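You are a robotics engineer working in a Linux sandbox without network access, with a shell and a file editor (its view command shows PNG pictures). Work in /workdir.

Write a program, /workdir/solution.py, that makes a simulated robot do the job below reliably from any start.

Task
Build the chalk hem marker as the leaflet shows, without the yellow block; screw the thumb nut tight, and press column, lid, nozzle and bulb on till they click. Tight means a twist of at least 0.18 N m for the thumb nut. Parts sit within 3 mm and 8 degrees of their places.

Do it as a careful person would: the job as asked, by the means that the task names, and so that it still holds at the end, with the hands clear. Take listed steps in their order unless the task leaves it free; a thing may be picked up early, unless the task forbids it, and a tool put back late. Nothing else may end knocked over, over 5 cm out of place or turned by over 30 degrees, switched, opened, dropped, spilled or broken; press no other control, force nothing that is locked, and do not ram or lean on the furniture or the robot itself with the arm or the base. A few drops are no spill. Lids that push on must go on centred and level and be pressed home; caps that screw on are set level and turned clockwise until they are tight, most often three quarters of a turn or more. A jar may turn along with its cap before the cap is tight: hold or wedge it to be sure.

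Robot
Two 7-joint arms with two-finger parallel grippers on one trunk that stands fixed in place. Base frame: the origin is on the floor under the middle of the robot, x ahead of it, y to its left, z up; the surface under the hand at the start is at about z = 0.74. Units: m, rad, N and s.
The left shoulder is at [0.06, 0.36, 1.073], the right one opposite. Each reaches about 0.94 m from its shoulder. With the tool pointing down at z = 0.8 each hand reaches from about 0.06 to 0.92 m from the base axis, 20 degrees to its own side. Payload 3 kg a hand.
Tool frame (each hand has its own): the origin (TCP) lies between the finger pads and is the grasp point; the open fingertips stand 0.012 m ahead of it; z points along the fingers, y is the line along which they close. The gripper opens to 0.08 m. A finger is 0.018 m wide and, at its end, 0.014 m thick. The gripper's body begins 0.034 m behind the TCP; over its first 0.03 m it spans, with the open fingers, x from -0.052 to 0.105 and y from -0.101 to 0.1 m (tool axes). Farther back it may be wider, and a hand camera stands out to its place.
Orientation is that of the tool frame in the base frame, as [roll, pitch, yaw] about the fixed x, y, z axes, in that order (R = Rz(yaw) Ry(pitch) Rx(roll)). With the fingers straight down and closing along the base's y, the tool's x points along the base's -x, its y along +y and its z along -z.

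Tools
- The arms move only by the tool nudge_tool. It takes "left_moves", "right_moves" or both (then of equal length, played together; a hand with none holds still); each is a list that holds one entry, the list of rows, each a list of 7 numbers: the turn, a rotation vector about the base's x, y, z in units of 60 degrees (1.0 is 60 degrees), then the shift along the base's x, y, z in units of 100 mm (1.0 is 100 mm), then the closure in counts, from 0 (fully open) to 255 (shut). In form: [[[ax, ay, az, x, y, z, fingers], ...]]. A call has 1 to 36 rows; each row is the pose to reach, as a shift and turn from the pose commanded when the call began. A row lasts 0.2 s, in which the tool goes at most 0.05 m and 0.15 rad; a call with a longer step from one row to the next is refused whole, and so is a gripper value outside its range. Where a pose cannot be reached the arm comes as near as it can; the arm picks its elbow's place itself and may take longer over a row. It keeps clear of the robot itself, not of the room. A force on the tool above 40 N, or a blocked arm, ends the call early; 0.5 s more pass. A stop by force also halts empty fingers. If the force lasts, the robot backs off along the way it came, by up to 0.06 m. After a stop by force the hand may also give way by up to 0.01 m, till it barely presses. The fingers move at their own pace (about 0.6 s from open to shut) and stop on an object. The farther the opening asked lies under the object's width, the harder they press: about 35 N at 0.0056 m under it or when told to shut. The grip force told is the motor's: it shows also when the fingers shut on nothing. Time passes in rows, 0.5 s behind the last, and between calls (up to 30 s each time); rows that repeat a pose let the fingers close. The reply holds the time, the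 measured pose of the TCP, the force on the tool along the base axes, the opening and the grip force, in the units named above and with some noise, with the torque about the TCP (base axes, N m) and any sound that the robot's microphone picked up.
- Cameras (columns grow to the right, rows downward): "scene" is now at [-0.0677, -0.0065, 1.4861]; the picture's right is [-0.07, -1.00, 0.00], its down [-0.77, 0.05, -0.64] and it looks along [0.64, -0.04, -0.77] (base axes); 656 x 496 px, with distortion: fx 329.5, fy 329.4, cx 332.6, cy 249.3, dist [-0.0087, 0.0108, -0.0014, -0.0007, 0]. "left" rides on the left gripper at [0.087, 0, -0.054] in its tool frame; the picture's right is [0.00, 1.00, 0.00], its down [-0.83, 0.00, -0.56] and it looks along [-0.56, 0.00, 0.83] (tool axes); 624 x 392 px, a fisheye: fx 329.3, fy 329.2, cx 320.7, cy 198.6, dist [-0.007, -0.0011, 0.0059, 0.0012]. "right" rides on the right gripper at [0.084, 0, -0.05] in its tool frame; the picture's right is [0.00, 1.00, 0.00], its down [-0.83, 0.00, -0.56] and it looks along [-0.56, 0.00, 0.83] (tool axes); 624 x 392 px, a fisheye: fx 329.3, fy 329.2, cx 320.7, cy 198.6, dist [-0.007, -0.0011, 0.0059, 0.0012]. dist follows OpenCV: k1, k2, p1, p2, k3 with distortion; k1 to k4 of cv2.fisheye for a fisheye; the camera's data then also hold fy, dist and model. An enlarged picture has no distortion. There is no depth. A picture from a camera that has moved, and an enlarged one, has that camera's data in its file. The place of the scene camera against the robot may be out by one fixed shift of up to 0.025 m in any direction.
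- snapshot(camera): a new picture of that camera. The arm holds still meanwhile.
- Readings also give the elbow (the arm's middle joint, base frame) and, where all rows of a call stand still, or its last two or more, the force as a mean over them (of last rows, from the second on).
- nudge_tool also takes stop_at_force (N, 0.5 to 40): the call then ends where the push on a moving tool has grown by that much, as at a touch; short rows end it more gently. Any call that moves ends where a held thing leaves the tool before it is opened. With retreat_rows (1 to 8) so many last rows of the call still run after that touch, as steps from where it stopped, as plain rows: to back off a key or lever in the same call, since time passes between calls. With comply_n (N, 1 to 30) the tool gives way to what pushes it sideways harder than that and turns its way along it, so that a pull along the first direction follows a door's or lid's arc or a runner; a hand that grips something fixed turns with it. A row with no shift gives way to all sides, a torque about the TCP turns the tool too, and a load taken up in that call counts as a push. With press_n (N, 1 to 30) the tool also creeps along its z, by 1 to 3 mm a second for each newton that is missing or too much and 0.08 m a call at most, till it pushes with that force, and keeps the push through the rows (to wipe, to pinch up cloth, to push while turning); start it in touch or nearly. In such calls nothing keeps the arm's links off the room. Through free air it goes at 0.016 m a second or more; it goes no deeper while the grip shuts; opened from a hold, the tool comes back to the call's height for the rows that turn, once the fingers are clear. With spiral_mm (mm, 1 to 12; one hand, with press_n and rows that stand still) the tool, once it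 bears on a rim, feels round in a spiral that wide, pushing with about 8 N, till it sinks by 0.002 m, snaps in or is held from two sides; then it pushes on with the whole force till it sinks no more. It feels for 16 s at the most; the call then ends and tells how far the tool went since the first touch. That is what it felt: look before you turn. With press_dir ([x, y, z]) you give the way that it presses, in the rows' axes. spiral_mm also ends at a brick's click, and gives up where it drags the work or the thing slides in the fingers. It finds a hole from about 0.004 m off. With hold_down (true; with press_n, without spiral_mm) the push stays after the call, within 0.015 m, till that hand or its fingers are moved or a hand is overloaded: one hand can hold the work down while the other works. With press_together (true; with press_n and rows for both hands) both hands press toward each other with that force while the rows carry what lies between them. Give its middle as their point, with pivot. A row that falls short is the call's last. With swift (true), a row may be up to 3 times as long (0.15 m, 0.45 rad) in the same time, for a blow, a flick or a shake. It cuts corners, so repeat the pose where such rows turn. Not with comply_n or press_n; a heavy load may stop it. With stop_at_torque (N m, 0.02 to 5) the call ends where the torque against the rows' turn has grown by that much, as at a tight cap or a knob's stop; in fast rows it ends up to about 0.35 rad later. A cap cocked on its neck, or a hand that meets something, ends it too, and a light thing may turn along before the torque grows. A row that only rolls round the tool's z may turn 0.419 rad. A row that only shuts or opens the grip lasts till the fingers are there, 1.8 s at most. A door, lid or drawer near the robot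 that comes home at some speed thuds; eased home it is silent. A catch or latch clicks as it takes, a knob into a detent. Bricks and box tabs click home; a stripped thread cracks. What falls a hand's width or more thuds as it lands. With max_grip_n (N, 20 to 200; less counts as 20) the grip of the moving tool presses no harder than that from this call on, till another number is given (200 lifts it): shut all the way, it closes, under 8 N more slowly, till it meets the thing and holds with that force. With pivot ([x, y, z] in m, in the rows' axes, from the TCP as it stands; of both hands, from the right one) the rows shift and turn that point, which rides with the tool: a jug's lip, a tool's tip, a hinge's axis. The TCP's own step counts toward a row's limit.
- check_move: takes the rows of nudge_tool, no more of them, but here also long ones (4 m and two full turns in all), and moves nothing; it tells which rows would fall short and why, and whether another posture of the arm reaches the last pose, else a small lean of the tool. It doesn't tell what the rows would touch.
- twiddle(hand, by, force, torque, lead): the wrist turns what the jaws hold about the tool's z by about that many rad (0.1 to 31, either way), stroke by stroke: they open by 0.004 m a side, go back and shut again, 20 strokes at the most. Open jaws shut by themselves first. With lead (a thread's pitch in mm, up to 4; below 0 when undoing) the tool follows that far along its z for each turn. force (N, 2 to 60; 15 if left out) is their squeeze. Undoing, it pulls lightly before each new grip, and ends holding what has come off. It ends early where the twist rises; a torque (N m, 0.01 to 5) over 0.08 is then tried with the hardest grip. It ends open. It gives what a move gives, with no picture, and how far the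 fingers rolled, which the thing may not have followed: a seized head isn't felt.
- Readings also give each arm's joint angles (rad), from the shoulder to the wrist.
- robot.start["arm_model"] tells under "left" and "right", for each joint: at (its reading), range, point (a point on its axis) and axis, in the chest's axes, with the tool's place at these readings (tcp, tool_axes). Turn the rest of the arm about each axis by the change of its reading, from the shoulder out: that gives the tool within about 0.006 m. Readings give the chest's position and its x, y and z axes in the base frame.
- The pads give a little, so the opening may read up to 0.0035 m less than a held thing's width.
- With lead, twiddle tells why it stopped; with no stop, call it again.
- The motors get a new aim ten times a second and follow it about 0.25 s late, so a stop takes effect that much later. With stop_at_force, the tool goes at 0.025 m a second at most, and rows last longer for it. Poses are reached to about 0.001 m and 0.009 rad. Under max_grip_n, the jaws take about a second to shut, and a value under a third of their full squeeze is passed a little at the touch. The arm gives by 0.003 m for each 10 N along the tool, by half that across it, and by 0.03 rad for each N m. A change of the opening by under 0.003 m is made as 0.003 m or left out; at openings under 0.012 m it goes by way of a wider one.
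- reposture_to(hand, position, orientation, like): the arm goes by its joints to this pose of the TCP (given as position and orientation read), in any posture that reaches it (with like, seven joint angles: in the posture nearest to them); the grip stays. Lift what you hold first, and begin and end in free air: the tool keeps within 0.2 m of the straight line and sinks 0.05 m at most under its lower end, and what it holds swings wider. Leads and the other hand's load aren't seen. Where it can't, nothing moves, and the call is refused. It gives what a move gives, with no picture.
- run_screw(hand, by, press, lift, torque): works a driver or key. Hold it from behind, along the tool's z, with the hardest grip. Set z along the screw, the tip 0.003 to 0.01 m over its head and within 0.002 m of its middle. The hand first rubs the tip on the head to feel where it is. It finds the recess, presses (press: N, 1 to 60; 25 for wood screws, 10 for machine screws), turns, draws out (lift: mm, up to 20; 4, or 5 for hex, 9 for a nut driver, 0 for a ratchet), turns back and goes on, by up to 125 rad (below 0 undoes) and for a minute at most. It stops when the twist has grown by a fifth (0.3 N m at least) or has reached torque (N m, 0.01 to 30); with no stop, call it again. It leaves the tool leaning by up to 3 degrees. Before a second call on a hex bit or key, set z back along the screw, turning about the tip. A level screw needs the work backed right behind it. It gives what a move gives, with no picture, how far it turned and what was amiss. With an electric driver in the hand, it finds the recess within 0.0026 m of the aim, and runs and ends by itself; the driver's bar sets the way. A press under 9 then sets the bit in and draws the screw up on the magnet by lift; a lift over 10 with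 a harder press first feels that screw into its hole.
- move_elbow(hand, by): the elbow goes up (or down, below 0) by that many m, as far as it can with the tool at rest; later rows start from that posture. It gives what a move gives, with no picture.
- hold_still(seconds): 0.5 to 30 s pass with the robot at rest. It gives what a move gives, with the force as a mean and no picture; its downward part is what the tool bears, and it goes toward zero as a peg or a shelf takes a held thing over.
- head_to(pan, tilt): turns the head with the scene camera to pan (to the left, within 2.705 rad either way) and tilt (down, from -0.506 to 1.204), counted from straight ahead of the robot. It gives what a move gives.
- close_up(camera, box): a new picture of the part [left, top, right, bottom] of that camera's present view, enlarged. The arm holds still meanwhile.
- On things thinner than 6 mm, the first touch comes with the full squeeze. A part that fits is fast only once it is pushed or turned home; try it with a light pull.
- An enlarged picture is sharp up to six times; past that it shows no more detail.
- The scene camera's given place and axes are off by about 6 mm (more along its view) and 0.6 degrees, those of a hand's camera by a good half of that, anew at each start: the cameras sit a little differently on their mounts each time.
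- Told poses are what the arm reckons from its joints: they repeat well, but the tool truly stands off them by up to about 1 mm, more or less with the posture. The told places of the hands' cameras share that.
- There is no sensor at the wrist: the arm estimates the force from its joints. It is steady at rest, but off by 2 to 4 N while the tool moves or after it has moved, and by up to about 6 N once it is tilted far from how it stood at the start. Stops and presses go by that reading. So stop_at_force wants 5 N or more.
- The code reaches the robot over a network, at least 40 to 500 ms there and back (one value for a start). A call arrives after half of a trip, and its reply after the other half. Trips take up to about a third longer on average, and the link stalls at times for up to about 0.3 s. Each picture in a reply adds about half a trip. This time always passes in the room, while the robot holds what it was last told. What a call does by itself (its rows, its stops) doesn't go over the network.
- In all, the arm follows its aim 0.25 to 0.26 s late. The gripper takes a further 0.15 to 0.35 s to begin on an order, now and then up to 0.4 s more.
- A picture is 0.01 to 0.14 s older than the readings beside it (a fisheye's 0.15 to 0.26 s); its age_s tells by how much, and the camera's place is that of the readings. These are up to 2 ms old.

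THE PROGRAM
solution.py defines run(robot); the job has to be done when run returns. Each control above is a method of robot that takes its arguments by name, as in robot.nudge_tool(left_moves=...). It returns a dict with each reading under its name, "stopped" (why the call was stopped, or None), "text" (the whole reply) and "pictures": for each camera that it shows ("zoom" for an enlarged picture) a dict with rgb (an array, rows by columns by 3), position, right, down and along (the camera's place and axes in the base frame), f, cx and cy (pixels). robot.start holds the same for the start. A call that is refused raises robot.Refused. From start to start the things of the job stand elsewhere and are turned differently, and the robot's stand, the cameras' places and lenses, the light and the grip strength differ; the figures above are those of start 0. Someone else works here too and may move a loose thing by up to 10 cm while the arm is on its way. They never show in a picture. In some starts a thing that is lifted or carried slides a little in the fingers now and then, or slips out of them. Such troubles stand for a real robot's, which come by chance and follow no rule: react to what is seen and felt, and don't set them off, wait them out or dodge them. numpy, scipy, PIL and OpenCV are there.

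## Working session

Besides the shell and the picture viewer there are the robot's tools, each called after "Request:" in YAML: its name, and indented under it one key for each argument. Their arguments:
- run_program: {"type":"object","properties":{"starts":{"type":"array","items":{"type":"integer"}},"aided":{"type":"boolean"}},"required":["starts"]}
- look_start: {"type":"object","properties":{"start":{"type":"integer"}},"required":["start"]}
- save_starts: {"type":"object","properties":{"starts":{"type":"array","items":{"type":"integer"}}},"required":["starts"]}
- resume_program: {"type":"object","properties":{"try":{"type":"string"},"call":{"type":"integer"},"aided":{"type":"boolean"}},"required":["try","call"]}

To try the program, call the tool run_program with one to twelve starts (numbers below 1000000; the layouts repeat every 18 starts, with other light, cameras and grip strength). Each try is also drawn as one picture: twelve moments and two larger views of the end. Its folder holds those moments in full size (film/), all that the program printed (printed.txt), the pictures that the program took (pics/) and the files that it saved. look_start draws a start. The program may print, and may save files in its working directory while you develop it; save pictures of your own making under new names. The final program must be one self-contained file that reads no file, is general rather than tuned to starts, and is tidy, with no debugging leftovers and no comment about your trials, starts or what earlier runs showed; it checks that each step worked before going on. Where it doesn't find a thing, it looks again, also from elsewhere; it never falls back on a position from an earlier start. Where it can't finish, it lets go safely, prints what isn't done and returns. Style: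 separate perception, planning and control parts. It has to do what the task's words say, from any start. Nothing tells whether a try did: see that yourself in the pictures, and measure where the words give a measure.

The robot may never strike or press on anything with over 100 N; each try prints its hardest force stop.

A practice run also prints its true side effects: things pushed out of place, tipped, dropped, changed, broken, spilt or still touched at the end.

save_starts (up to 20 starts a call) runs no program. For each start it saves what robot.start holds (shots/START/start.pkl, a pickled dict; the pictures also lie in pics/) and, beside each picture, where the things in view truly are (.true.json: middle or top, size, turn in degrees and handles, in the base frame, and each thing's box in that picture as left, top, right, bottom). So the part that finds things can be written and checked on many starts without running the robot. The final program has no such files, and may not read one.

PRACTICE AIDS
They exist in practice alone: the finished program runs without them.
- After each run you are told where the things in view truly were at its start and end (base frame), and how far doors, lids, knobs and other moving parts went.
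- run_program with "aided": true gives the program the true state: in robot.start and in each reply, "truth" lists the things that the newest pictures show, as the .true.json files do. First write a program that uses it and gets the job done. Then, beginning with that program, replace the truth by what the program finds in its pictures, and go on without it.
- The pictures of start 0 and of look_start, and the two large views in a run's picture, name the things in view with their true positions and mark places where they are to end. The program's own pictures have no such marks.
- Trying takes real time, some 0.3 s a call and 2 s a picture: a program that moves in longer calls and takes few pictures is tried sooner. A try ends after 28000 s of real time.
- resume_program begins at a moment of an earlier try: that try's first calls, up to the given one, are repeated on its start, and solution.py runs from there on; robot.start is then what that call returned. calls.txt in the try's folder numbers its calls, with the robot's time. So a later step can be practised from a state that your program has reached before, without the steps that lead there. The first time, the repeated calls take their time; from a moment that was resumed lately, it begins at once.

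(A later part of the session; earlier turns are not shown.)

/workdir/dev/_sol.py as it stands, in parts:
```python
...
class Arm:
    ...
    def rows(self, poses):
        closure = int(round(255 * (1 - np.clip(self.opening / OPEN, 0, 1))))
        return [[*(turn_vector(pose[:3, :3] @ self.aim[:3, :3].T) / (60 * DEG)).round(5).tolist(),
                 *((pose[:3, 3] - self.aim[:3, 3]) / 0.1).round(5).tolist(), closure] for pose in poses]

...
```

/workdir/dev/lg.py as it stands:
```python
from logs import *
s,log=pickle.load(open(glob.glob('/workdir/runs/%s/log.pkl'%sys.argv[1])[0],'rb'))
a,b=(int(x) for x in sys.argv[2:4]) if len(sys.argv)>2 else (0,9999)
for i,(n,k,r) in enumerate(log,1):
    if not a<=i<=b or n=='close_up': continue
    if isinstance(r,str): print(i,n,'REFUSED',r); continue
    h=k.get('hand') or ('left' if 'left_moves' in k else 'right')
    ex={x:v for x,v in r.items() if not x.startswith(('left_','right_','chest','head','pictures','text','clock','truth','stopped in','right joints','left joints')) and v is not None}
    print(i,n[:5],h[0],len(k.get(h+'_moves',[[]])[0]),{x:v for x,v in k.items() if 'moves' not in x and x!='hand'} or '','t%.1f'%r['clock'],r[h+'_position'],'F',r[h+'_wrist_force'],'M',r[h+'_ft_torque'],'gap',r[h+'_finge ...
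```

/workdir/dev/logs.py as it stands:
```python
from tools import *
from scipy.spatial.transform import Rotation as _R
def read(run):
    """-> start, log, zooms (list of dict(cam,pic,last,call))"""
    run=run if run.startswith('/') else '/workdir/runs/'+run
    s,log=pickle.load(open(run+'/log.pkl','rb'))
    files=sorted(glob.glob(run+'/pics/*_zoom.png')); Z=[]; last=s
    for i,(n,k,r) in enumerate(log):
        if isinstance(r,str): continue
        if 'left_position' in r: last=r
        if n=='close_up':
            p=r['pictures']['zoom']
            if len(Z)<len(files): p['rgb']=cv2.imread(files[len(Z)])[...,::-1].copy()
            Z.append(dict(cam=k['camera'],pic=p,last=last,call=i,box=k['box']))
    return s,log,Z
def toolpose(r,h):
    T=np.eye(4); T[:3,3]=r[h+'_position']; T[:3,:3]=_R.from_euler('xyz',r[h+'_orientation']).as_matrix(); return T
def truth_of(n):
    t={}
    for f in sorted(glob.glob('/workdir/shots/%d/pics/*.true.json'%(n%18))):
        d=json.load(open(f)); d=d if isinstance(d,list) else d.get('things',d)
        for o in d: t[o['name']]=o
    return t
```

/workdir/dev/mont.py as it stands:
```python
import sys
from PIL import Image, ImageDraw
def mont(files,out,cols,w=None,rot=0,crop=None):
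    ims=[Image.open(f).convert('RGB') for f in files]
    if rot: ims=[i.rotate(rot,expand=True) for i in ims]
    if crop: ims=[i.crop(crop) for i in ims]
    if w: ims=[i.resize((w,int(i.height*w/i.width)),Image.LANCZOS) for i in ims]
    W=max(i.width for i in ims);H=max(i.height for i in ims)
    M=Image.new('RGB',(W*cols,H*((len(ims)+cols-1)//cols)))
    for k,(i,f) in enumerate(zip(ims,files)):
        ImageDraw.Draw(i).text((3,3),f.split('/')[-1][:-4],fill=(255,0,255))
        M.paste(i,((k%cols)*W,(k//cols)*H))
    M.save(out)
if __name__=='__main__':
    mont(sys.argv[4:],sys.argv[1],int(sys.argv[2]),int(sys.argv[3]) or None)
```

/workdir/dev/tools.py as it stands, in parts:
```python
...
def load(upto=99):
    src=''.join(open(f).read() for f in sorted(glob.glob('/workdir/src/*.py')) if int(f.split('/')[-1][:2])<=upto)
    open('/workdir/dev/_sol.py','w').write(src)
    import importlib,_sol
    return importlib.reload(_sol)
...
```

View /workdir/runs/013_start12/film.png

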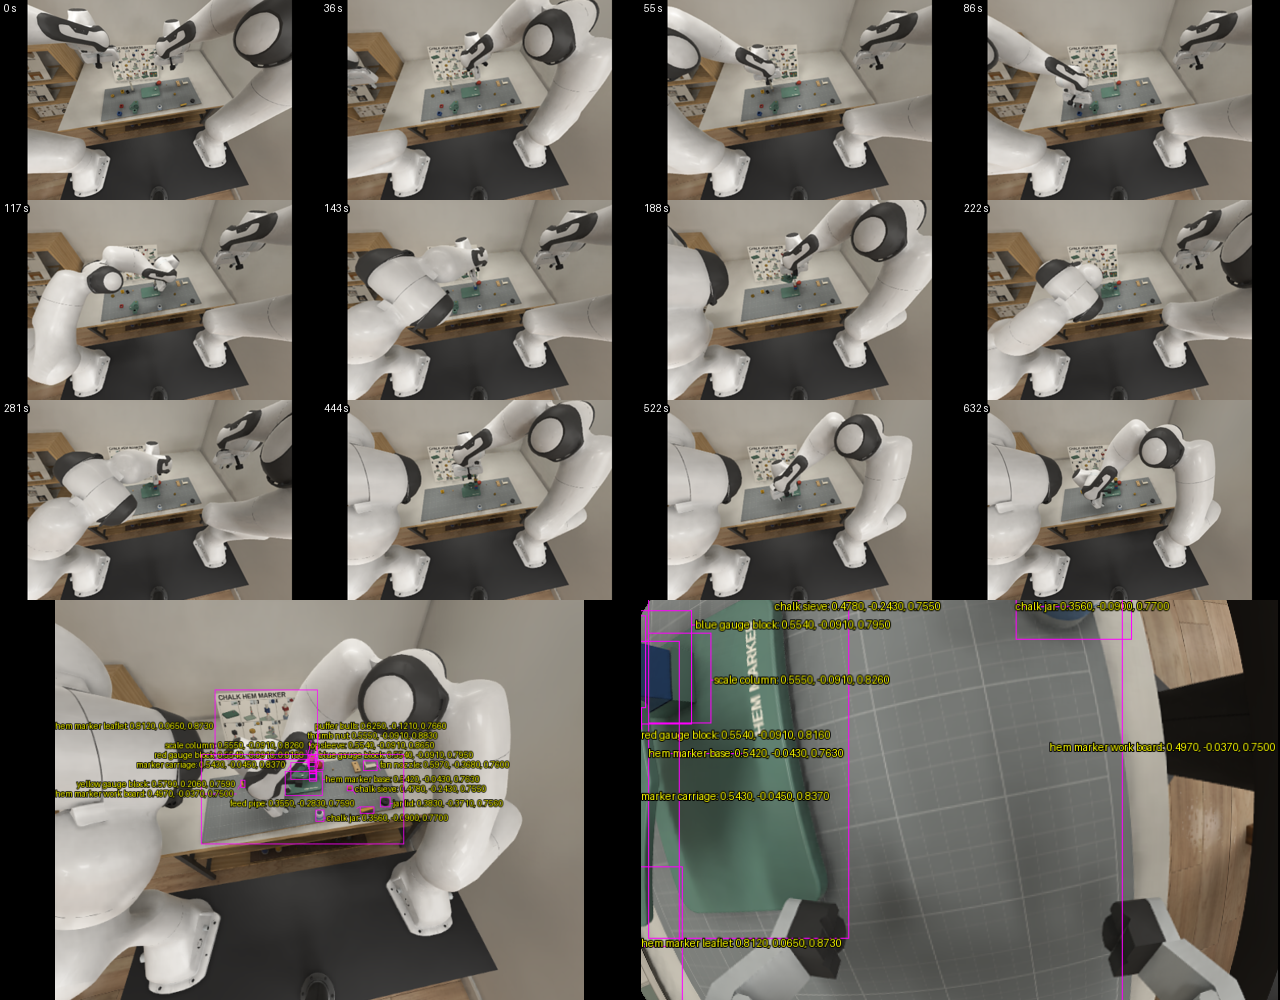

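```bash
cd /workdir/dev && python3 lg.py 013_start1 123 165 | cut -c1-360
```

```text
124 nudge l 1  t271.3 [0.5194, 0.4256, 0.8072] F [2.1, 0.7, 1.2] M [0.0, 0.09, 0.17] gap 0.0452 0.1  
125 nudge l 13 {'stop_at_force': 8} t274.6 [0.5127, 0.4197, 0.7632] F [-0.3, 0.7, -0.6] M [-0.05, -0.11, 0.2] gap 0.0452 0.1  
126 nudge l 2  t276.6 [0.5127, 0.4196, 0.7631] F [-0.6, 0.1, -0.5] M [-0.03, -0.16, 0.18] gap 0.0287 38.9  
127 nudge l 3  t277.9 [0.5129, 0.4197, 0.7835] F [-0.7, 1.3, -1.8] M [-0.12, 0.05, 0.24] gap 0.0287 38.7  
128 nudge l 20  t279.7 [0.5388, 0.3586, 0.8235] F [0.4, 1.8, -1.4] M [-0.13, 0.1, 0.1] gap 0.0 30.3  {'stopped': 'stopped in row 6 (left hand): the held thing left the tool; the commanded pose is now the measured one'}
129 nudge l 9  t282.3 [0.43, 0.5404, 1.0397] F [1.4, 0.9, 1.0] M [-0.02, 0.13, 0.19] gap 0.0 30.2  
137 nudge l 24  t297.0 [0.5295, 0.3848, 0.817] F [-0.7, 0.1, 1.0] M [0.05, -0.18, 0.16] gap 0.0452 0.0  
139 nudge l 1  t298.2 [0.5266, 0.3827, 0.8074] F [0.7, 1.0, 3.1] M [0.0, 0.01, 0.21] gap 0.0452 0.1  
140 nudge l 13 {'stop_at_force': 8} t301.5 [0.5263, 0.3823, 0.7623] F [0.4, 0.2, 1.5] M [0.12, -0.09, 0.13] gap 0.0452 0.0  
141 nudge l 2  t303.5 [0.5261, 0.3823, 0.7621] F [0.6, 0.2, 1.9] M [0.09, -0.12, 0.13] gap 0.0291 39.1  
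142 nudge l 3  t304.8 [0.5263, 0.3825, 0.782] F [-0.8, 1.4, -0.5] M [-0.01, -0.16, 0.04] gap 0.0291 39.0  
143 nudge l 23  t307.8 [0.6139, 0.1818, 0.9519] F [1.2, 1.3, 0.1] M [-0.16, 0.05, 0.11] gap 0.0087 0.1  {'stopped': 'stopped in row 11 (left hand): the held thing left the tool; the commanded pose is now the measured one', 'heard': 'thud'}
144 nudge l 12  t310.9 [0.526, 0.3824, 0.7822] F [0.9, 1.1, -0.1] M [0.05, -0.05, 0.12] gap 0.0 30.4  
145 nudge l 22  t316.0 [0.4301, 0.5401, 1.0399] F [-0.6, 1.2, 1.5] M [-0.03, 0.0, 0.2] gap 0.0 30.0  
153 nudge l 15  t328.5 [0.5958, 0.2281, 0.8174] F [-0.6, 1.5, 0.6] M [-0.07, -0.09, 0.02] gap 0.045 0.1  
155 nudge l 1  t330.0 [0.5952, 0.227, 0.807] F [-0.8, 1.4, -1.0] M [-0.11, -0.06, 0.12] gap 0.045 0.0  
156 nudge l 13 {'stop_at_force': 8} t333.2 [0.5955, 0.2275, 0.7621] F [0.8, 0.9, 0.8] M [-0.02, 0.02, 0.15] gap 0.045 0.0  
157 nudge l 2  t334.7 [0.5954, 0.2274, 0.762] F [0.8, 1.0, 0.8] M [-0.05, 0.03, 0.14] gap 0.0289 38.8  
158 nudge l 3  t336.0 [0.5952, 0.2277, 0.782] F [-1.1, 1.8, 0.0] M [0.08, -0.09, 0.14] gap 0.0289 39.0  
159 nudge l 31  t343.1 [0.69, 0.0066, 0.9168] F [0.8, 0.1, 0.4] M [-0.04, -0.01, 0.04] gap 0.0289 38.9  
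162 nudge l 1  t344.8 [0.6906, 0.0058, 0.9167] F [-0.6, 0.0, 2.0] M [0.06, -0.13, 0.08] gap 0.0289 39.0  
163 nudge l 6  t346.7 [0.6908, 0.0061, 0.9035] F [0.6, 0.2, -0.1] M [0.01, -0.01, 0.2] gap 0.0289 38.4  
164 nudge l 11 {'stop_at_force': 8} t348.4 [0.6909, 0.0061, 0.9011] F [1.3, -0.1, 0.4] M [0.04, 0.18, 0.31] gap 0.0289 39.2  {'stopped': "stopped in row 5 (left hand): the force on the tool changed by as much as was asked; the commanded pose now lies on the row's line, as far along as the tool got"}
165 nudge l 3 {'press_n': 10, 'press_dir': [0, 0, -1], 'spiral_mm': 4} t352.4 [0.6928, 0.0069, 0.8938] F [0.3, 2.8, 2.3] M [-0.33, 0.14, 0.11] gap 0.0289 38.2  {'stopped': 'stopped in row 3 (left hand): it sank and bears again, or is held from two sides; the commanded pose is now the measured one', 'the left tool went since the first touch': [0.0018, 0.0009,
```

```bash
cd /workdir/dev && python3 - <<'E'
import pickle
s,log=pickle.load(open('/workdir/runs/013_start1/log.pkl','rb'))
for i in (128,176,178,182): print(i,log[i-1][2]['text'][:1500],'\n')
s,log=pickle.load(open('/workdir/runs/013_start12/log.pkl','rb'))
for i in (132,): print(i,log[i-1][2]['text'][:1500],'\n')
E
cd /workdir/runs/013_start1; python3 ../../dev/mont.py /workdir/pics/a.png 4 400 d123_27.jpg d138_29.jpg d154_31.jpg d160_32.jpg d161_33.jpg d120_26.jpg d199_36.jpg d104_22.jpg
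```

```text
128 clock: 279.7
left_position: [0.5388, 0.3586, 0.8235]
left_orientation: [-3.058, -0.119, -3.005]
left_wrist_force: [0.4, 1.8, -1.4]
left_ft_torque: [-0.13, 0.1, 0.1]
left_finger_gap: 0.0
left_finger_force: 30.3
left_joint angles: [-0.087, 0.307, 0.072, 2.388, 0.143, 0.56, -0.003]
left_elbow: [0.2338, 0.3692, 1.349]
right_position: [0.4297, -0.5401, 1.0401]
right_orientation: [-3.142, -0.002, -3.14]
right_wrist_force: [0.1, -0.6, 0.4]
right_ft_torque: [0.04, 0.04, 0.34]
right_finger_gap: 0.08
right_finger_force: 0.0
right_joint angles: [-0.127, -0.396, -0.316, 2.548, -0.147, 0.977, -0.339]
right_elbow: [0.0082, -0.379, 1.3949]
left joints allow a turn about the tool's z of: [4.363, -2.618]
chest position: [0.0, 0.0001, 1.0727]
chest axes: [[1.0, 0.0001, 0.0], [-0.0001, 1.0, 0.0], [0.0, 0.0, 1.0]]
head pan, tilt: [0.141, 0.824]
stopped in row 6 (left hand): the held thing left the tool; the commanded pose is now the measured one 

176 clock: 578.1
left_position: [0.6922, 0.0065, 0.889]
left_orientation: [3.138, -0.003, 0.934]
left_wrist_force: [0.2, 0.5, 0.2]
left_mean force: [0.2, 0.17, 0.17]
left_ft_torque: [0.0, -0.15, 0.15]
left_finger_gap: 0.0462
left_finger_force: 0.1
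left_joint angles: [0.213, 0.784, 0.389, 1.436, -0.333, 0.981, -1.524]
left_elbow: [0.3242, 0.2711, 1.2431]
right_position: [0.4297, -0.5401, 1.0401]
right_orientation: [-3.142, -0.002, -3.14]
right_wrist_force: [0.3, 0.3, 0.6]
right_mean force: [0.22, 0.36, 0.65]
right_ft_torque: [0.02, 0.05, 0.21]
right_finger_gap: 0.08
right_finger_force: 0.0
right_joint angles: [-0.129, -0.396, -0.314, 2.548, -0.145, 0.977, -0.34]
right_elbow: [0.0082, -0.379, 1.3949]
chest position: [0.0, 0.0001, 1.0727]
chest axes: [[1.0, 0.0, 0.0], [0.0, 1.0, 0.0], [0.0, 0.0, 1.0]]
head pan, tilt: [0.141, 0.824]
fingers rolled: 7.435
strokes: 5
stopped: the twist at the wrist rose to the torque asked for 

178 clock: 649.1
left_position: [0.6922, 0.0072, 0.8905]
left_orientation: [3.138, 0.002, 1.161]
left_wrist_force: [-1.0, 1.2, 0.8]
left_mean force: [-0.91, 1.12, 0.73]
left_ft_torque: [-0.05, 0.03, 0.03]
left_finger_gap: 0.0458
left_finger_force: 0.2
left_joint angles: [0.239, 0.775, 0.353, 1.438, -0.293, 0.977, -1.318]
left_elbow: [0.322, 0.267, 1.2451]
right_position: [0.4297, -0.5401, 1.0401]
right_orientation: [-3.142, -0.002, -3.14]
right_wrist_force: [0.6, -0.8, -1.5]
right_mean force: [0.6, -0.81, -1.44]
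right_ft_torque: [0.14, 0.09, 0.15]
right_finger_gap: 0.08
right_finger_force: 0.0
right_joint angles: [-0.129, -0.396, -0.314, 2.548, -0.145, 0.977, -0.34]
right_elbow: [0.0082, -0.379, 1.3949]
chest position: [0.0, 0.0001, 1.0727]
chest axes: [[1.0, 0.0, 0.0], [0.0, 1.0, 0.0], [0.0, 0.0, 1.0]]
head pan, tilt: [0.141, 0.824]
fingers rolled: 12.374
strokes: 7 

182 clock: 781.7
left_position: [0.6911, 0.0059, 0.8899]
left_orientation: [-3.142, -0.018, -0.016]
left_wrist_force: [0.6, 1.6, 0.0]
left_mean force: [0.54, 1.62, 0.0]
left_ft_torque: [-0.22, 0.02, 0.24]
left_finger_gap: 0.0446
left_finger_force: 0.1
left_joint angles: [0.101, 0.817, 0.545, 1.443, -0.475, 0.997, -2.398]
left_elbow: [0.333, 0.289, 1.238]
right_position: [0.4297, -0.5401, 1.0401]
right_orientation: [-3.142, -0.002, -3.14]
right_wrist_force: [1.2, 0.3, -0.8]
right_mean force: [1.19, 0.25, -0.8]
right_ft_torque: [0.15, 0.08, 0.13]
right_finger_gap: 0.08
right_finger_force: 0.1
right_joint angles: [-0.129, -0.396, -0.314, 2.548, -0.145, 0.977, -0.34]
right_elbow: [0.0082, -0.379, 1.3949]
chest position: [0.0, 0.0001, 1.0727]
chest axes: [[1.0, 0.0, 0.0], [0.0, 1.0, 0.0], [0.0, 0.0, 1.0]]
head pan, tilt: [0.141, 0.824]
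fingers rolled: 8.395
strokes: 8 

132 clock: 391.6
left_position: [0.5501, -0.0833, 0.8863]
left_orientation: [-3.131, -0.033, 2.529]
left_wrist_force: [0.0, 0.3, 0.2]
left_mean force: [0.01, 0.3, 0.4]
left_ft_torque: [-0.04, -0.12, 0.15]
left_finger_gap: 0.029
left_finger_force: 17.5
left_joint angles: [-1.497, -1.073, 1.941, 1.665, 1.068, 1.236, -0.442]
left_elbow: [0.1158, 0.0631, 1.198]
right_position: [0.4303, -0.5396, 1.0397]
right_orientation: [-3.141, 0.002, -3.131]
right_wrist_force: [-1.3, 0.5, 1.4]
right_mean force: [-1.36, 0.55, 1.32]
right_ft_torque: [0.02, 0.19, 0.03]
right_finger_gap: 0.0348
right_finger_force: 0.0
right_joint angles: [-0.501, -0.377, 0.049, 2.552, 0.023, 0.965, -0.48]
right_elbow: [0.027, -0.3368, 1.3969]
chest position: [-0.0001, -0.0, 1.0728]
chest axes: [[1.0, 0.0, 0.0], [0.0, 1.0, 0.0], [0.0, 0.0, 1.0]]
head pan, tilt: [-0.164, 0.937]
fingers rolled: 11.17
strokes: 5
stopped: the grip shut on nothing 
```

View /workdir/pics/a.png

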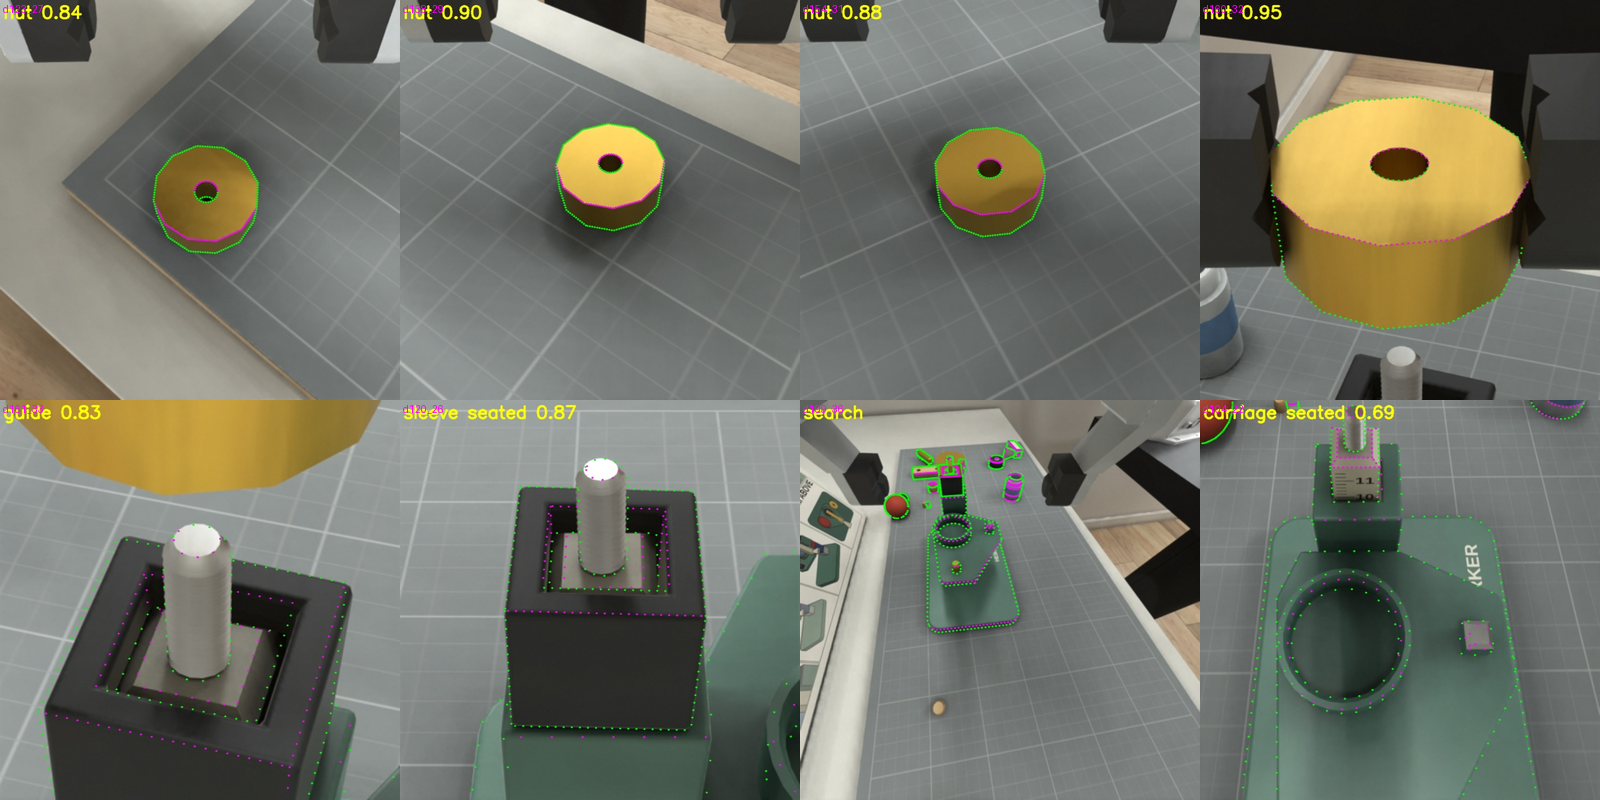

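```bash
cd /workdir
cat > solution.py <<'E'
import numpy as np
def run(robot):
    def call(rows, **k):
        r = robot.nudge_tool(left_moves=[[[0,0,a/1.0472,0,0,0,g] for a,g in rows]], **k)
        print(len(rows), rows[-1], k, 't%.1f'%r['clock'], r['left_position'], 'yaw', r['left_orientation'][2], 'q7', r['left_joint angles'][6], 'F', r['left_wrist_force'], 'Mz', r['left_ft_torque'][2], r['left_finger_gap'], r['left_finger_force'], r.get('heard'), (r['stopped'] or '')[:90], r.get("left joints allow a turn about the tool's z of"), flush=True)
        return r
    OPEN=120
    r=robot.start
    print(r['left_joint angles'])
    q7=r['left_joint angles'][6]
    # turn ccw (positive about base z) to q7=-2.2
    def ramp(a,step,g): 
        n=int(np.ceil(abs(a)/step)); return [(a*(i+1)/n,g) for i in range(n)]
    r=call(ramp(0.3,0.4,OPEN)+[(0.3,OPEN)]*2)
    s=np.sign(r['left_joint angles'][6]-q7)
    a=(2.2*s-r['left_joint angles'][6])*s
    r=call(ramp(a,0.4,OPEN))
    for k in range(3): r=call(ramp(-0.1,0.05,OPEN))
    r=call(ramp(0.3,0.4,OPEN))
    r=call(ramp(-0.5,0.05,OPEN),stop_at_torque=0.1)
    y=r['left_joint angles'][6]
    r=call(ramp((2.2*s-y)*s,0.4,OPEN))
    for stroke in range(14):
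        r=call([(0,255)]+ramp(-4.4,0.4,255),stop_at_torque=0.15,max_grip_n=20)
        stopped=r['stopped']
        r=call([(0,OPEN)]+ramp((2.2*s-r['left_joint angles'][6])*s,0.4,OPEN))
        if stopped and stroke>5: break
    print('open baseline')
    r=call(ramp(-0.2,0.05,OPEN))
    r=call([(0,255)]*2,max_grip_n=20)
    for k in range(8): r=call(ramp(-0.1,0.05,255))
    r=call([(0,OPEN)]*2)
    r=call(ramp(-0.1,0.05,OPEN))
    r=call([(0,255)]*2,max_grip_n=200)
    for k in range(10):
        r=call(ramp(-0.1,0.05,255))
    r=call([(0,OPEN)]*2)
    r=call(ramp(-0.1,0.05,OPEN))
    robot.nudge_tool(left_moves=[[[0,0,0,0,0,0.2*i,OPEN] for i in (1,2,3,3)]])
    robot.snapshot(camera='left')
E
```

```text
(no output)
```

Request:
resume_program:
  try: "013_start1"
  call: 169
  aided: true

```text
start 1: the program ran to its end; ended at 452 s after 49 calls; force stops 0; side effects: none; picture: runs/014_start1/film.png
truly, at the start (base frame, m): hem marker base middle [0.682, 0.056, 0.763], turned -91.0 degrees; blue gauge block middle [0.468, 0.281, 0.758], turned 67.0 degrees; red gauge block middle [0.655, 0.438, 0.756], turned 74.0 degrees; marker carriage middle [0.519, 0.048, 0.764], turned 165.0 degrees; top sleeve middle [0.531, 0.24, 0.76], turned 8.0 degrees; chalk jar middle [0.568, -0.109, 0.77], turned -18.0 degrees; chalk sieve middle [0.719, -0.154, 0.755], turned -79.0 degrees; feed pipe middle [0.73, -0.27, 0.759], turned 29.0 degrees; scale column middle [0.735, 0.204, 0.811], turned -91.0 degrees; thumb nut middle [0.513, 0.419, 0.754], turned 20.0 degrees; jar lid middle [0.568, -0.231, 0.756], turned 179.0 degrees; fan nozzle middle [0.524, -0.28, 0.76], turned -173.0 degrees; puffer bulb middle [0.781, -0.1, 0.766], turned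 -110.0 degrees; yellow gauge block middle [0.737, 0.294, 0.759], turned -81.0 degrees; hem marker work board middle [0.642, 0.056, 0.75], turned -91.0 degrees
truly, at the end (base frame, m): hem marker base middle [0.681, 0.054, 0.763], turned -92.0 degrees; blue gauge block middle [0.691, 0.006, 0.795], turned 179.0 degrees; red gauge block middle [0.691, 0.006, 0.816], turned -93.0 degrees; marker carriage middle [0.682, 0.052, 0.837], turned -92.0 degrees; top sleeve middle [0.69, 0.006, 0.864], turned -2.0 degrees; chalk jar middle [0.568, -0.109, 0.77], turned -18.0 degrees; chalk sieve middle [0.719, -0.154, 0.755], turned -79.0 degrees; feed pipe middle [0.73, -0.27, 0.759], turned 29.0 degrees; scale column middle [0.691, 0.006, 0.826], turned 178.0 degrees; thumb nut middle [0.691, 0.006, 0.883], turned 66.0 degrees; jar lid middle [0.568, -0.231, 0.756], turned 179.0 degrees; fan nozzle middle [0.523, -0.28, 0.76], turned -173.0 degrees; puffer bulb middle [0.781, -0.099, 0.766], turned -109.0 degrees; hem marker work board middle [0.642, 0.056, 0.75], turned -91.0 degrees; hem marker leaflet middle [0.952, 0.1, 0.873], turned -92.0 degrees; yellow gauge block middle [0.737, 0.294, 0.759], turned -81.0 degrees
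515 F [0.8, 1.6, -0.5] Mz 0.23 0.0293 17.5 None  [5.76, -0.698]
2 (-0.1, 255) {} t429.2 [0.6901, 0.0051, 0.8871] yaw -1.892 q7 1.414 F [0.9, -0.2, 2.1] Mz 0.27 0.0293 18.8 None  [5.585, -0.698]
2 (-0.1, 255) {} t430.3 [0.6899, 0.005, 0.887] yaw -1.995 q7 1.318 F [-0.6, 1.4, 0.9] Mz 0.15 0.0293 17.6 None  [5.585, -0.873]
2 (-0.1, 255) {} t431.4 [0.6902, 0.0054, 0.8871] yaw -2.089 q7 1.229 F [0.0, 2.5, 0.9] Mz 0.24 0.0289 16.5 None  [5.411, -0.873]
2 (-0.1, 255) {} t432.4 [0.69, 0.0052, 0.8871] yaw -2.198 q7 1.127 F [0.3, 3.4, 1.4] Mz 0.28 0.0291 17.4 None  [5.411, -1.047]
2 (0, 120) {} t433.9 [0.69, 0.0052, 0.8871] yaw -2.196 q7 1.129 F [1.2, 1.3, 0.4] Mz 0.17 0.042 0.0 None  [5.411, -1.047]
2 (-0.1, 120) {} t435.0 [0.6898, 0.0047, 0.8871] yaw -2.299 q7 1.033 F [1.4, 0.0, 2.1] Mz 0.18 0.042 0.0 None  [5.236, -1.047]
2 (0, 255) {'max_grip_n': 200} t437.0 [0.6904, 0.0056, 0.8872] yaw -2.295 q7 1.033 F [1.6, 2.1, 2.0] Mz 0.2 0.0289 38.8 None  [5.236, -1.047]
2 (-0.1, 255) {} t438.1 [0.6908, 0.006, 0.8872] yaw -2.386 q7 0.953 F [0.8, 2.3, 1.7] Mz 0.33 0.0289 39.5 None  [5.061, -1.222]
2 (-0.1, 255) {} t439.1 [0.6909, 0.006, 0.8872] yaw -2.491 q7 0.855 F [0.7, 4.7, 0.5] Mz 0.4 0.0289 39.0 None  [5.061, -1.396]
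2 (-0.1, 255) {} t440.2 [0.6909, 0.006, 0.8871] yaw -2.594 q7 0.759 F [1.6, 3.9, 1.9] Mz 0.28 0.0287 39.3 None  [4.887, -1.396]
2 (-0.1, 255) {} t441.3 [0.6908, 0.006, 0.8871] yaw -2.693 q7 0.668 F [2.6, 4.1, -0.1] Mz 0.25 0.0287 39.7 None  [4.887, -1.571]
2 (-0.1, 255) {} t442.4 [0.6908, 0.0059, 0.8871] yaw -2.792 q7 0.565 F [1.7, 5.0, 0.2] Mz 0.14 0.0287 38.8 None  [4.712, -1.571]
2 (-0.1, 255) {} t443.5 [0.6907, 0.0059, 0.8871] yaw -2.895 q7 0.469 F [3.6, 2.7, 1.3] Mz 0.08 0.0287 38.7 None  [4.712, -1.745]
2 (-0.1, 255) {} t444.6 [0.6907, 0.0059, 0.8871] yaw -3.001 q7 0.375 F [2.9, 4.1, 1.7] Mz 0.1 0.0287 38.6 None  [4.538, -1.745]
2 (-0.1, 255) {} t445.7 [0.6907, 0.0058, 0.8871] yaw -3.093 q7 0.29 F [3.4, 3.1, 0.5] Mz 0.13 0.0287 38.8 None  [4.363, -1.92]
2 (-0.1, 255) {} t446.8 [0.6907, 0.0058, 0.887] yaw 3.088 q7 0.195 F [3.9, 2.8, 1.9] Mz 0.09 0.0287 39.2 None  [4.363, -2.094]
2 (-0.1, 255) {} t447.9 [0.6907, 0.0057, 0.887] yaw 2.989 q7 0.106 F [1.5, 4.7, 1.5] Mz 0.24 0.0287 38.7 None  [4.189, -2.094]
2 (0, 120) {} t449.6 [0.6907, 0.0057, 0.887] yaw 2.989 q7 0.106 F [-1.1, 2.6, 2.2] Mz 0.19 0.0426 0.1 None  [4.189, -2.094]
2 (-0.1, 120) {} t450.7 [0.6902, 0.0048, 0.8871] yaw 2.888 q7 0.016 F [-0.2, 0.2, 0.7] Mz 0.05 0.0426 0.1 None  [4.189, -2.269]
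```

```bash
cd /workdir; cut -c1-250 runs/014_start1/printed.txt | head -30
```

```text
[0.134, 0.812, 0.501, 1.431, -0.428, 1.007, -2.145]
3 (0.3, 120) {} t361.3 [0.6905, 0.0062, 0.8886] yaw 0.56 q7 -1.869 F [0.0, 1.6, 0.7] Mz 0.01 0.0418 0.0 None  [1.92, -4.363]
11 (np.float64(4.069), 120) {} t364.1 [0.6905, 0.0062, 0.8889] yaw -1.647 q7 1.888 F [-0.4, 1.8, 1.7] Mz 0.08 0.0418 0.1 None  [6.109, -0.349]
2 (-0.1, 120) {} t365.2 [0.6907, 0.0062, 0.8887] yaw -1.754 q7 1.791 F [-0.8, -0.1, 0.3] Mz 0.18 0.0418 0.1 None  [5.934, -0.349]
2 (-0.1, 120) {} t366.3 [0.6904, 0.0059, 0.8886] yaw -1.854 q7 1.698 F [1.8, -0.4, 0.6] Mz 0.02 0.0418 0.1 None  [5.76, -0.524]
2 (-0.1, 120) {} t367.5 [0.6903, 0.0058, 0.8885] yaw -1.951 q7 1.609 F [0.1, 1.5, -0.6] Mz 0.13 0.0418 0.1 None  [5.76, -0.524]
1 (0.3, 120) {} t368.4 [0.6906, 0.0062, 0.8886] yaw -1.648 q7 1.89 F [1.4, 0.4, -1.4] Mz 0.1 0.0418 0.1 None  [6.109, -0.349]
10 (-0.5, 120) {'stop_at_torque': 0.1} t371.1 [0.6904, 0.0059, 0.8885] yaw -1.981 q7 1.583 F [1.0, 1.4, 1.5] Mz 0.3 0.0418 0.0 None stopped in row 8 (left hand): the torque grew by the amount asked; the commanded pose is n [5.76, -0.698]
2 (np.float64(0.6170000000000002), 120) {} t373.1 [0.6904, 0.0062, 0.8881] yaw -1.367 q7 2.07 F [1.9, 0.5, 1.4] Mz 0.14 0.0418 0.0 None  [6.283, 0.0]
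12 (-4.4, 255) {'stop_at_torque': 0.15, 'max_grip_n': 20} t377.2 [0.6902, 0.006, 0.8878] yaw 0.513 q7 -1.976 F [1.2, -0.1, 1.2] Mz 0.12 0.0296 19.4 None  [1.92, -4.538]
12 (np.float64(4.176), 120) {} t380.7 [0.6909, 0.0069, 0.8883] yaw -1.584 q7 1.881 F [2.2, -0.5, 1.5] Mz 0.17 0.0426 0.0 None  [6.109, -0.349]
12 (-4.4, 255) {'stop_at_torque': 0.15, 'max_grip_n': 20} t384.5 [0.6904, 0.006, 0.8877] yaw 0.292 q7 -2.189 F [-1.5, -1.9, 2.0] Mz 0.12 0.0296 18.6 None  [1.571, -4.712]
12 (np.float64(4.389), 120) {} t388.2 [0.6908, 0.0062, 0.8882] yaw -1.599 q7 1.866 F [0.0, 2.6, 1.0] Mz 0.13 0.0426 0.1 None  [6.109, -0.349]
12 (-4.4, 255) {'stop_at_torque': 0.15, 'max_grip_n': 20} t392.2 [0.6904, 0.0061, 0.8877] yaw 0.28 q7 -2.199 F [0.3, 0.5, 1.0] Mz 0.13 0.0293 18.7 None  [1.571, -4.712]
12 (np.float64(4.399), 120) {} t395.7 [0.6904, 0.0068, 0.8877] yaw -1.595 q7 1.868 F [1.2, 1.3, -0.1] Mz 0.15 0.0422 0.0 None  [6.109, -0.349]
12 (-4.4, 255) {'stop_at_torque': 0.15, 'max_grip_n': 20} t401.5 [0.6907, 0.0062, 0.8874] yaw 0.295 q7 -2.182 F [1.3, 0.9, 0.8] Mz 0.2 0.0289 17.4 None stopped in row 12 (left hand): the torque grew by the amount asked; the commanded pose is  [1.571,
12 (np.float64(4.382), 120) {} t405.1 [0.69, 0.0061, 0.8873] yaw -1.6 q7 1.861 F [-0.2, 0.8, 0.2] Mz 0.06 0.0428 0.1 None  [6.109, -0.349]
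12 (-4.4, 255) {'stop_at_torque': 0.15, 'max_grip_n': 20} t408.2 [0.6902, 0.0062, 0.8871] yaw 2.613 q7 -0.047 F [0.7, 3.4, 1.2] Mz 0.11 0.0295 19.3 None stopped in row 8 (left hand): the torque grew by the amount asked; the commanded pose is n [4.014
7 (np.float64(2.2470000000000003), 120) {} t410.8 [0.6901, 0.0059, 0.8868] yaw -1.421 q7 2.039 F [-1.0, 0.7, -0.4] Mz 0.13 0.0426 0.0 None  [6.283, -0.175]
12 (-4.4, 255) {'stop_at_torque': 0.15, 'max_grip_n': 20} t413.3 [0.6901, 0.0055, 0.8869] yaw -2.046 q7 1.454 F [-2.7, -2.0, 1.0] Mz 0.2 0.0296 19.9 None stopped in row 4 (left hand): the torque grew by the amount asked; the commanded pose is n [5.58
3 (np.float64(0.7460000000000002), 120) {} t415.4 [0.6902, 0.0048, 0.8869] yaw -1.306 q7 2.072 F [0.5, 1.4, 0.5] Mz 0.04 0.0426 0.1 None  [6.283, 0.0]
12 (-4.4, 255) {'stop_at_torque': 0.15, 'max_grip_n': 20} t417.5 [0.6903, 0.0059, 0.8869] yaw -1.552 q7 1.847 F [-0.3, 2.1, 0.7] Mz 0.22 0.0289 17.8 None stopped in row 3 (left hand): the torque grew by the amount asked; the commanded pose is n [6.10
2 (np.float64(0.3530000000000002), 120) {} t419.3 [0.6901, 0.0049, 0.8865] yaw -1.199 q7 2.07 F [-1.0, 0.6, 1.7] Mz 0.25 0.0428 0.1 None  [6.283, 0.0]
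open baseline
4 (-0.2, 120) {} t420.9 [0.6905, 0.0054, 0.887] yaw -1.4 q7 1.881 F [-2.0, 1.6, -0.2] Mz 0.1 0.0428 0.1 None  [6.109, -0.175]
2 (0, 255) {'max_grip_n': 20} t423.8 [0.6908, 0.0055, 0.887] yaw -1.398 q7 1.885 F [-2.8, 3.7, 0.1] Mz 0.05 0.0295 18.7 None  [6.109, -0.175]
2 (-0.1, 255) {} t424.8 [0.6906, 0.0054, 0.887] yaw -1.492 q7 1.798 F [0.4, 2.3, 0.3] Mz 0.22 0.0295 18.6 None  [6.109, -0.349]
2 (-0.1, 255) {} t425.9 [0.6907, 0.0051, 0.887] yaw -1.595 q7 1.702 F [-2.6, 3.0, 1.0] Mz 0.1 0.0293 18.7 None  [5.934, -0.349]
2 (-0.1, 255) {} t427.0 [0.6905, 0.0049, 0.887] yaw -1.698 q7 1.606 F [0.1, 0.7, -0.3] Mz 0.26 0.0293 18.4 None  [5.76, -0.524]
2 (-0.1, 255) {} t428.1 [0.6901, 0.0049, 0.8871] yaw -1.796 q7 1.515 F [0.8, 1.6, -0.5] Mz 0.23 0.0293 17.5 None  [5.76, -0.698]
```

```bash
cd /workdir && python3 - <<'E'
import pickle,numpy as np
s,log=pickle.load(open('/workdir/runs/013_start1/log.pkl','rb'))
print([(round(r['clock']),r['right_ft_torque'][2]) for n,k,r in log[21:120] if not isinstance(r,str) and 'right_ft_torque' in r])
t=s.get('truth'); print(t[0] if t else None)
E
cat > solution.py <<'E'
import numpy as np
def run(robot):
    last={}
    def call(rows, show=False, **k):
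        r = robot.nudge_tool(left_moves=[[[0,0,a/1.0472,0,0,0,g] for a,g in rows]], **k)
        last['r']=r
        if show or r.get('heard') or r['stopped']: print(len(rows), 't%.1f'%r['clock'], r['left_position'], 'Mz', r['left_ft_torque'][2], r['left_finger_gap'], r['left_finger_force'], r.get('heard'), (r['stopped'] or '')[:70], flush=True)
        return r
    def truth():
        r=robot.close_up(camera='left',box=[160,60,480,380])
        return [(t['name'][-8:],t.get('centre',t.get('middle')),t.get('turn')) for t in r['truth'] if 'nut' in t['name'] or 'marker base' in t['name']]
    OPEN=120
    def ramp(a,step,g):
        n=int(np.ceil(abs(a)/step)); return [(a*(i+1)/n,g) for i in range(n)]
    def mz(g):
        return [call([(0,g)])['left_ft_torque'][2] for _ in range(4)]
    def measure(grip,by):
        call([(0,255)],max_grip_n=grip)
        a=mz(255)
        r=call(ramp(-by,0.05,255)); f=r['left_finger_force']
        b=mz(255); call([(0,OPEN)]); c=mz(OPEN)
        print('grip',f,'by',by,a,b,c,'twist %.2f'%(np.mean(b)-np.mean(c)),truth(),flush=True)
    r=call(ramp(4.3,0.4,OPEN))
    for stroke in range(10):
        call([(0,255)]+ramp(-4.4,0.4,255),max_grip_n=20)
        if stroke>=6:
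            b=mz(255); call([(0,OPEN)]); c=mz(OPEN)
            print(stroke,b,c,'twist %.2f'%(np.mean(b)-np.mean(c)),truth(),flush=True)
        call([(0,OPEN)]+ramp(4.4,0.4,OPEN))
    for grip,by in ((20,.2),(20,.5),(27,.2),(27,.5),(200,.2),(200,.5),(200,1.)):
        measure(grip,by)
    robot.nudge_tool(left_moves=[[[0,0,0,0,0,0.2*i,OPEN] for i in (1,2,3,3)]])
E
```

```text
[(42, 0.16), (46, 0.11), (48, 0.11), (52, 0.11), (53, 0.09), (54, 0.09), (59, 0.12), (61, 0.21), (63, 0.23), (66, 0.21), (69, 0.13), (71, 0.13), (73, 0.2), (80, 0.2), (81, 0.21), (87, 0.22), (91, 0.24), (93, 0.23), (96, 0.22), (97, 0.23), (99, 0.24), (105, 0.11), (107, 0.09), (109, 0.1), (116, 0.11), (118, 0.12), (120, 0.17), (125, 0.2), (130, 0.27), (133, 0.18), (139, 0.28), (143, 0.23), (145, 0.22), (146, 0.2), (150, 0.18), (152, 0.18), (153, 0.2), (159, 0.11), (161, 0.05), (163, 0.06), (165, 0.07), (168, 0.07), (172, 0.08), (174, 0.08), (176, 0.09), (182, 0.21), (187, 0.19), (196, 0.17), (198, 0.17), (200, 0.25), (203, 0.27), (204, 0.24), (206, 0.27), (212, 0.28), (214, 0.15), (216, 0.15), (224, 0.14), (225, 0.14), (228, 0.11), (232, 0.14), (234, 0.11), (237, 0.09), (239, 0.08), (240, 0.05), (245, 0.06), (247, 0.05), (248, 0.04), (252, 0.15), (256, 0.17), (258, 0.17), (260, 0.16)]
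{'name': 'hem marker base', 'centre': [0.682, 0.056, 0.763], 'size': [0.16, 0.11, 0.028], 'yaw': -91.0, 'tilt': 0, 'foot_top_z': [0.749, 0.777]}
```

Request:
resume_program:
  try: "013_start1"
  call: 169
  aided: true

```text
start 1: the program ran to its end; ended at 590 s after 174 calls; force stops 0; side effects: none; picture: runs/015_start1/film.png
truly, at the start (base frame, m): hem marker base middle [0.682, 0.056, 0.763], turned -91.0 degrees; blue gauge block middle [0.468, 0.281, 0.758], turned 67.0 degrees; red gauge block middle [0.655, 0.438, 0.756], turned 74.0 degrees; marker carriage middle [0.519, 0.048, 0.764], turned 165.0 degrees; top sleeve middle [0.531, 0.24, 0.76], turned 8.0 degrees; chalk jar middle [0.568, -0.109, 0.77], turned -18.0 degrees; chalk sieve middle [0.719, -0.154, 0.755], turned -79.0 degrees; feed pipe middle [0.73, -0.27, 0.759], turned 29.0 degrees; scale column middle [0.735, 0.204, 0.811], turned -91.0 degrees; thumb nut middle [0.513, 0.419, 0.754], turned 20.0 degrees; jar lid middle [0.568, -0.231, 0.756], turned 179.0 degrees; fan nozzle middle [0.524, -0.28, 0.76], turned -173.0 degrees; puffer bulb middle [0.781, -0.1, 0.766], turned -110.0 degrees; yellow gauge block middle [0.737, 0.294, 0.759], turned -81.0 degrees; hem marker work board middle [0.642, 0.056, 0.75], turned -91.0 degrees
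truly, at the end (base frame, m): hem marker base middle [0.68, 0.055, 0.763], turned -94.0 degrees; blue gauge block middle [0.688, 0.006, 0.795], turned 177.0 degrees; red gauge block middle [0.689, 0.006, 0.816], turned -94.0 degrees; marker carriage middle [0.681, 0.053, 0.838], turned -94.0 degrees; top sleeve middle [0.689, 0.006, 0.864], turned -4.0 degrees; chalk jar middle [0.568, -0.109, 0.77], turned -18.0 degrees; chalk sieve middle [0.719, -0.154, 0.755], turned -79.0 degrees; feed pipe middle [0.73, -0.269, 0.759], turned 29.0 degrees; scale column middle [0.688, 0.006, 0.826], turned 176.0 degrees; thumb nut middle [0.688, 0.006, 0.88], turned -141.0 degrees; jar lid middle [0.568, -0.231, 0.756], turned 179.0 degrees; fan nozzle middle [0.524, -0.28, 0.76], turned -174.0 degrees; puffer bulb middle [0.781, -0.099, 0.766], turned -108.0 degrees; hem marker work board middle [0.642, 0.056, 0.75], turned -91.0 degrees; hem marker leaflet middle [0.952, 0.1, 0.873], turned -92.0 degrees; yellow gauge block middle [0.737, 0.295, 0.759], turned -81.0 degrees
6 [0.02, 0.01, 0.03, 0.04] [0.07, 0.06, 0.04, 0.04] twist -0.03 [('ker base', [0.681, 0.055, 0.763], None), ('humb nut', [0.691, 0.006, 0.882], None)]
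7 [0.14, 0.14, 0.13, 0.17] [0.1, 0.11, 0.11, 0.09] twist 0.04 [('ker base', [0.681, 0.055, 0.763], None), ('humb nut', [0.691, 0.006, 0.881], None)]
8 [0.02, 0.05, 0.09, 0.09] [0.1, 0.09, 0.1, 0.1] twist -0.04 [('ker base', [0.681, 0.055, 0.763], None), ('humb nut', [0.691, 0.006, 0.88], None)]
9 [0.07, 0.09, 0.07, 0.08] [0.18, 0.14, 0.16, 0.17] twist -0.09 [('ker base', [0.68, 0.054, 0.763], None), ('humb nut', [0.689, 0.006, 0.88], None)]
grip 19.1 by 0.2 [0.13, 0.12, 0.13, 0.14] [0.16, 0.1, 0.11, 0.09] [0.11, 0.11, 0.1, 0.12] twist 0.00 [('ker base', [0.68, 0.054, 0.763], None), ('humb nut', [0.69, 0.006, 0.88], None)]
grip 18.9 by 0.5 [0.14, 0.15, 0.15, 0.15] [0.11, 0.11, 0.09, 0.11] [0.04, 0.07, 0.06, 0.06] twist 0.05 [('ker base', [0.68, 0.054, 0.763], None), ('humb nut', [0.69, 0.006, 0.88], None)]
grip 22.5 by 0.2 [0.06, 0.08, 0.07, 0.08] [0.33, 0.28, 0.26, 0.24] [0.09, 0.07, 0.1, 0.09] twist 0.19 [('ker base', [0.68, 0.054, 0.763], None), ('humb nut', [0.69, 0.006, 0.88], None)]
grip 22.3 by 0.5 [0.08, 0.1, 0.08, 0.09] [0.39, 0.37, 0.36, 0.4] [0.24, 0.24, 0.25, 0.23] twist 0.14 [('ker base', [0.68, 0.054, 0.763], None), ('humb nut', [0.69, 0.006, 0.88], None)]
grip 39.5 by 0.2 [0.13, 0.13, 0.14, 0.13] [0.57, 0.47, 0.44, 0.4] [0.21, 0.19, 0.22, 0.24] twist 0.26 [('ker base', [0.68, 0.055, 0.763], None), ('humb nut', [0.689, 0.006, 0.88], None)]
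grip 38.7 by 0.5 [0.2, 0.2, 0.21, 0.19] [0.62, 0.57, 0.54, 0.49] [0.24, 0.26, 0.24, 0.23] twist 0.31 [('ker base', [0.68, 0.055, 0.763], None), ('humb nut', [0.688, 0.006, 0.88], None)]
grip 39.0 by 1.0 [0.27, 0.25, 0.25, 0.28] [0.42, 0.38, 0.37, 0.33] [0.13, 0.13, 0.12, 0.12] twist 0.25 [('ker base', [0.68, 0.055, 0.763], None), ('humb nut', [0.688, 0.006, 0.88], None)]
```

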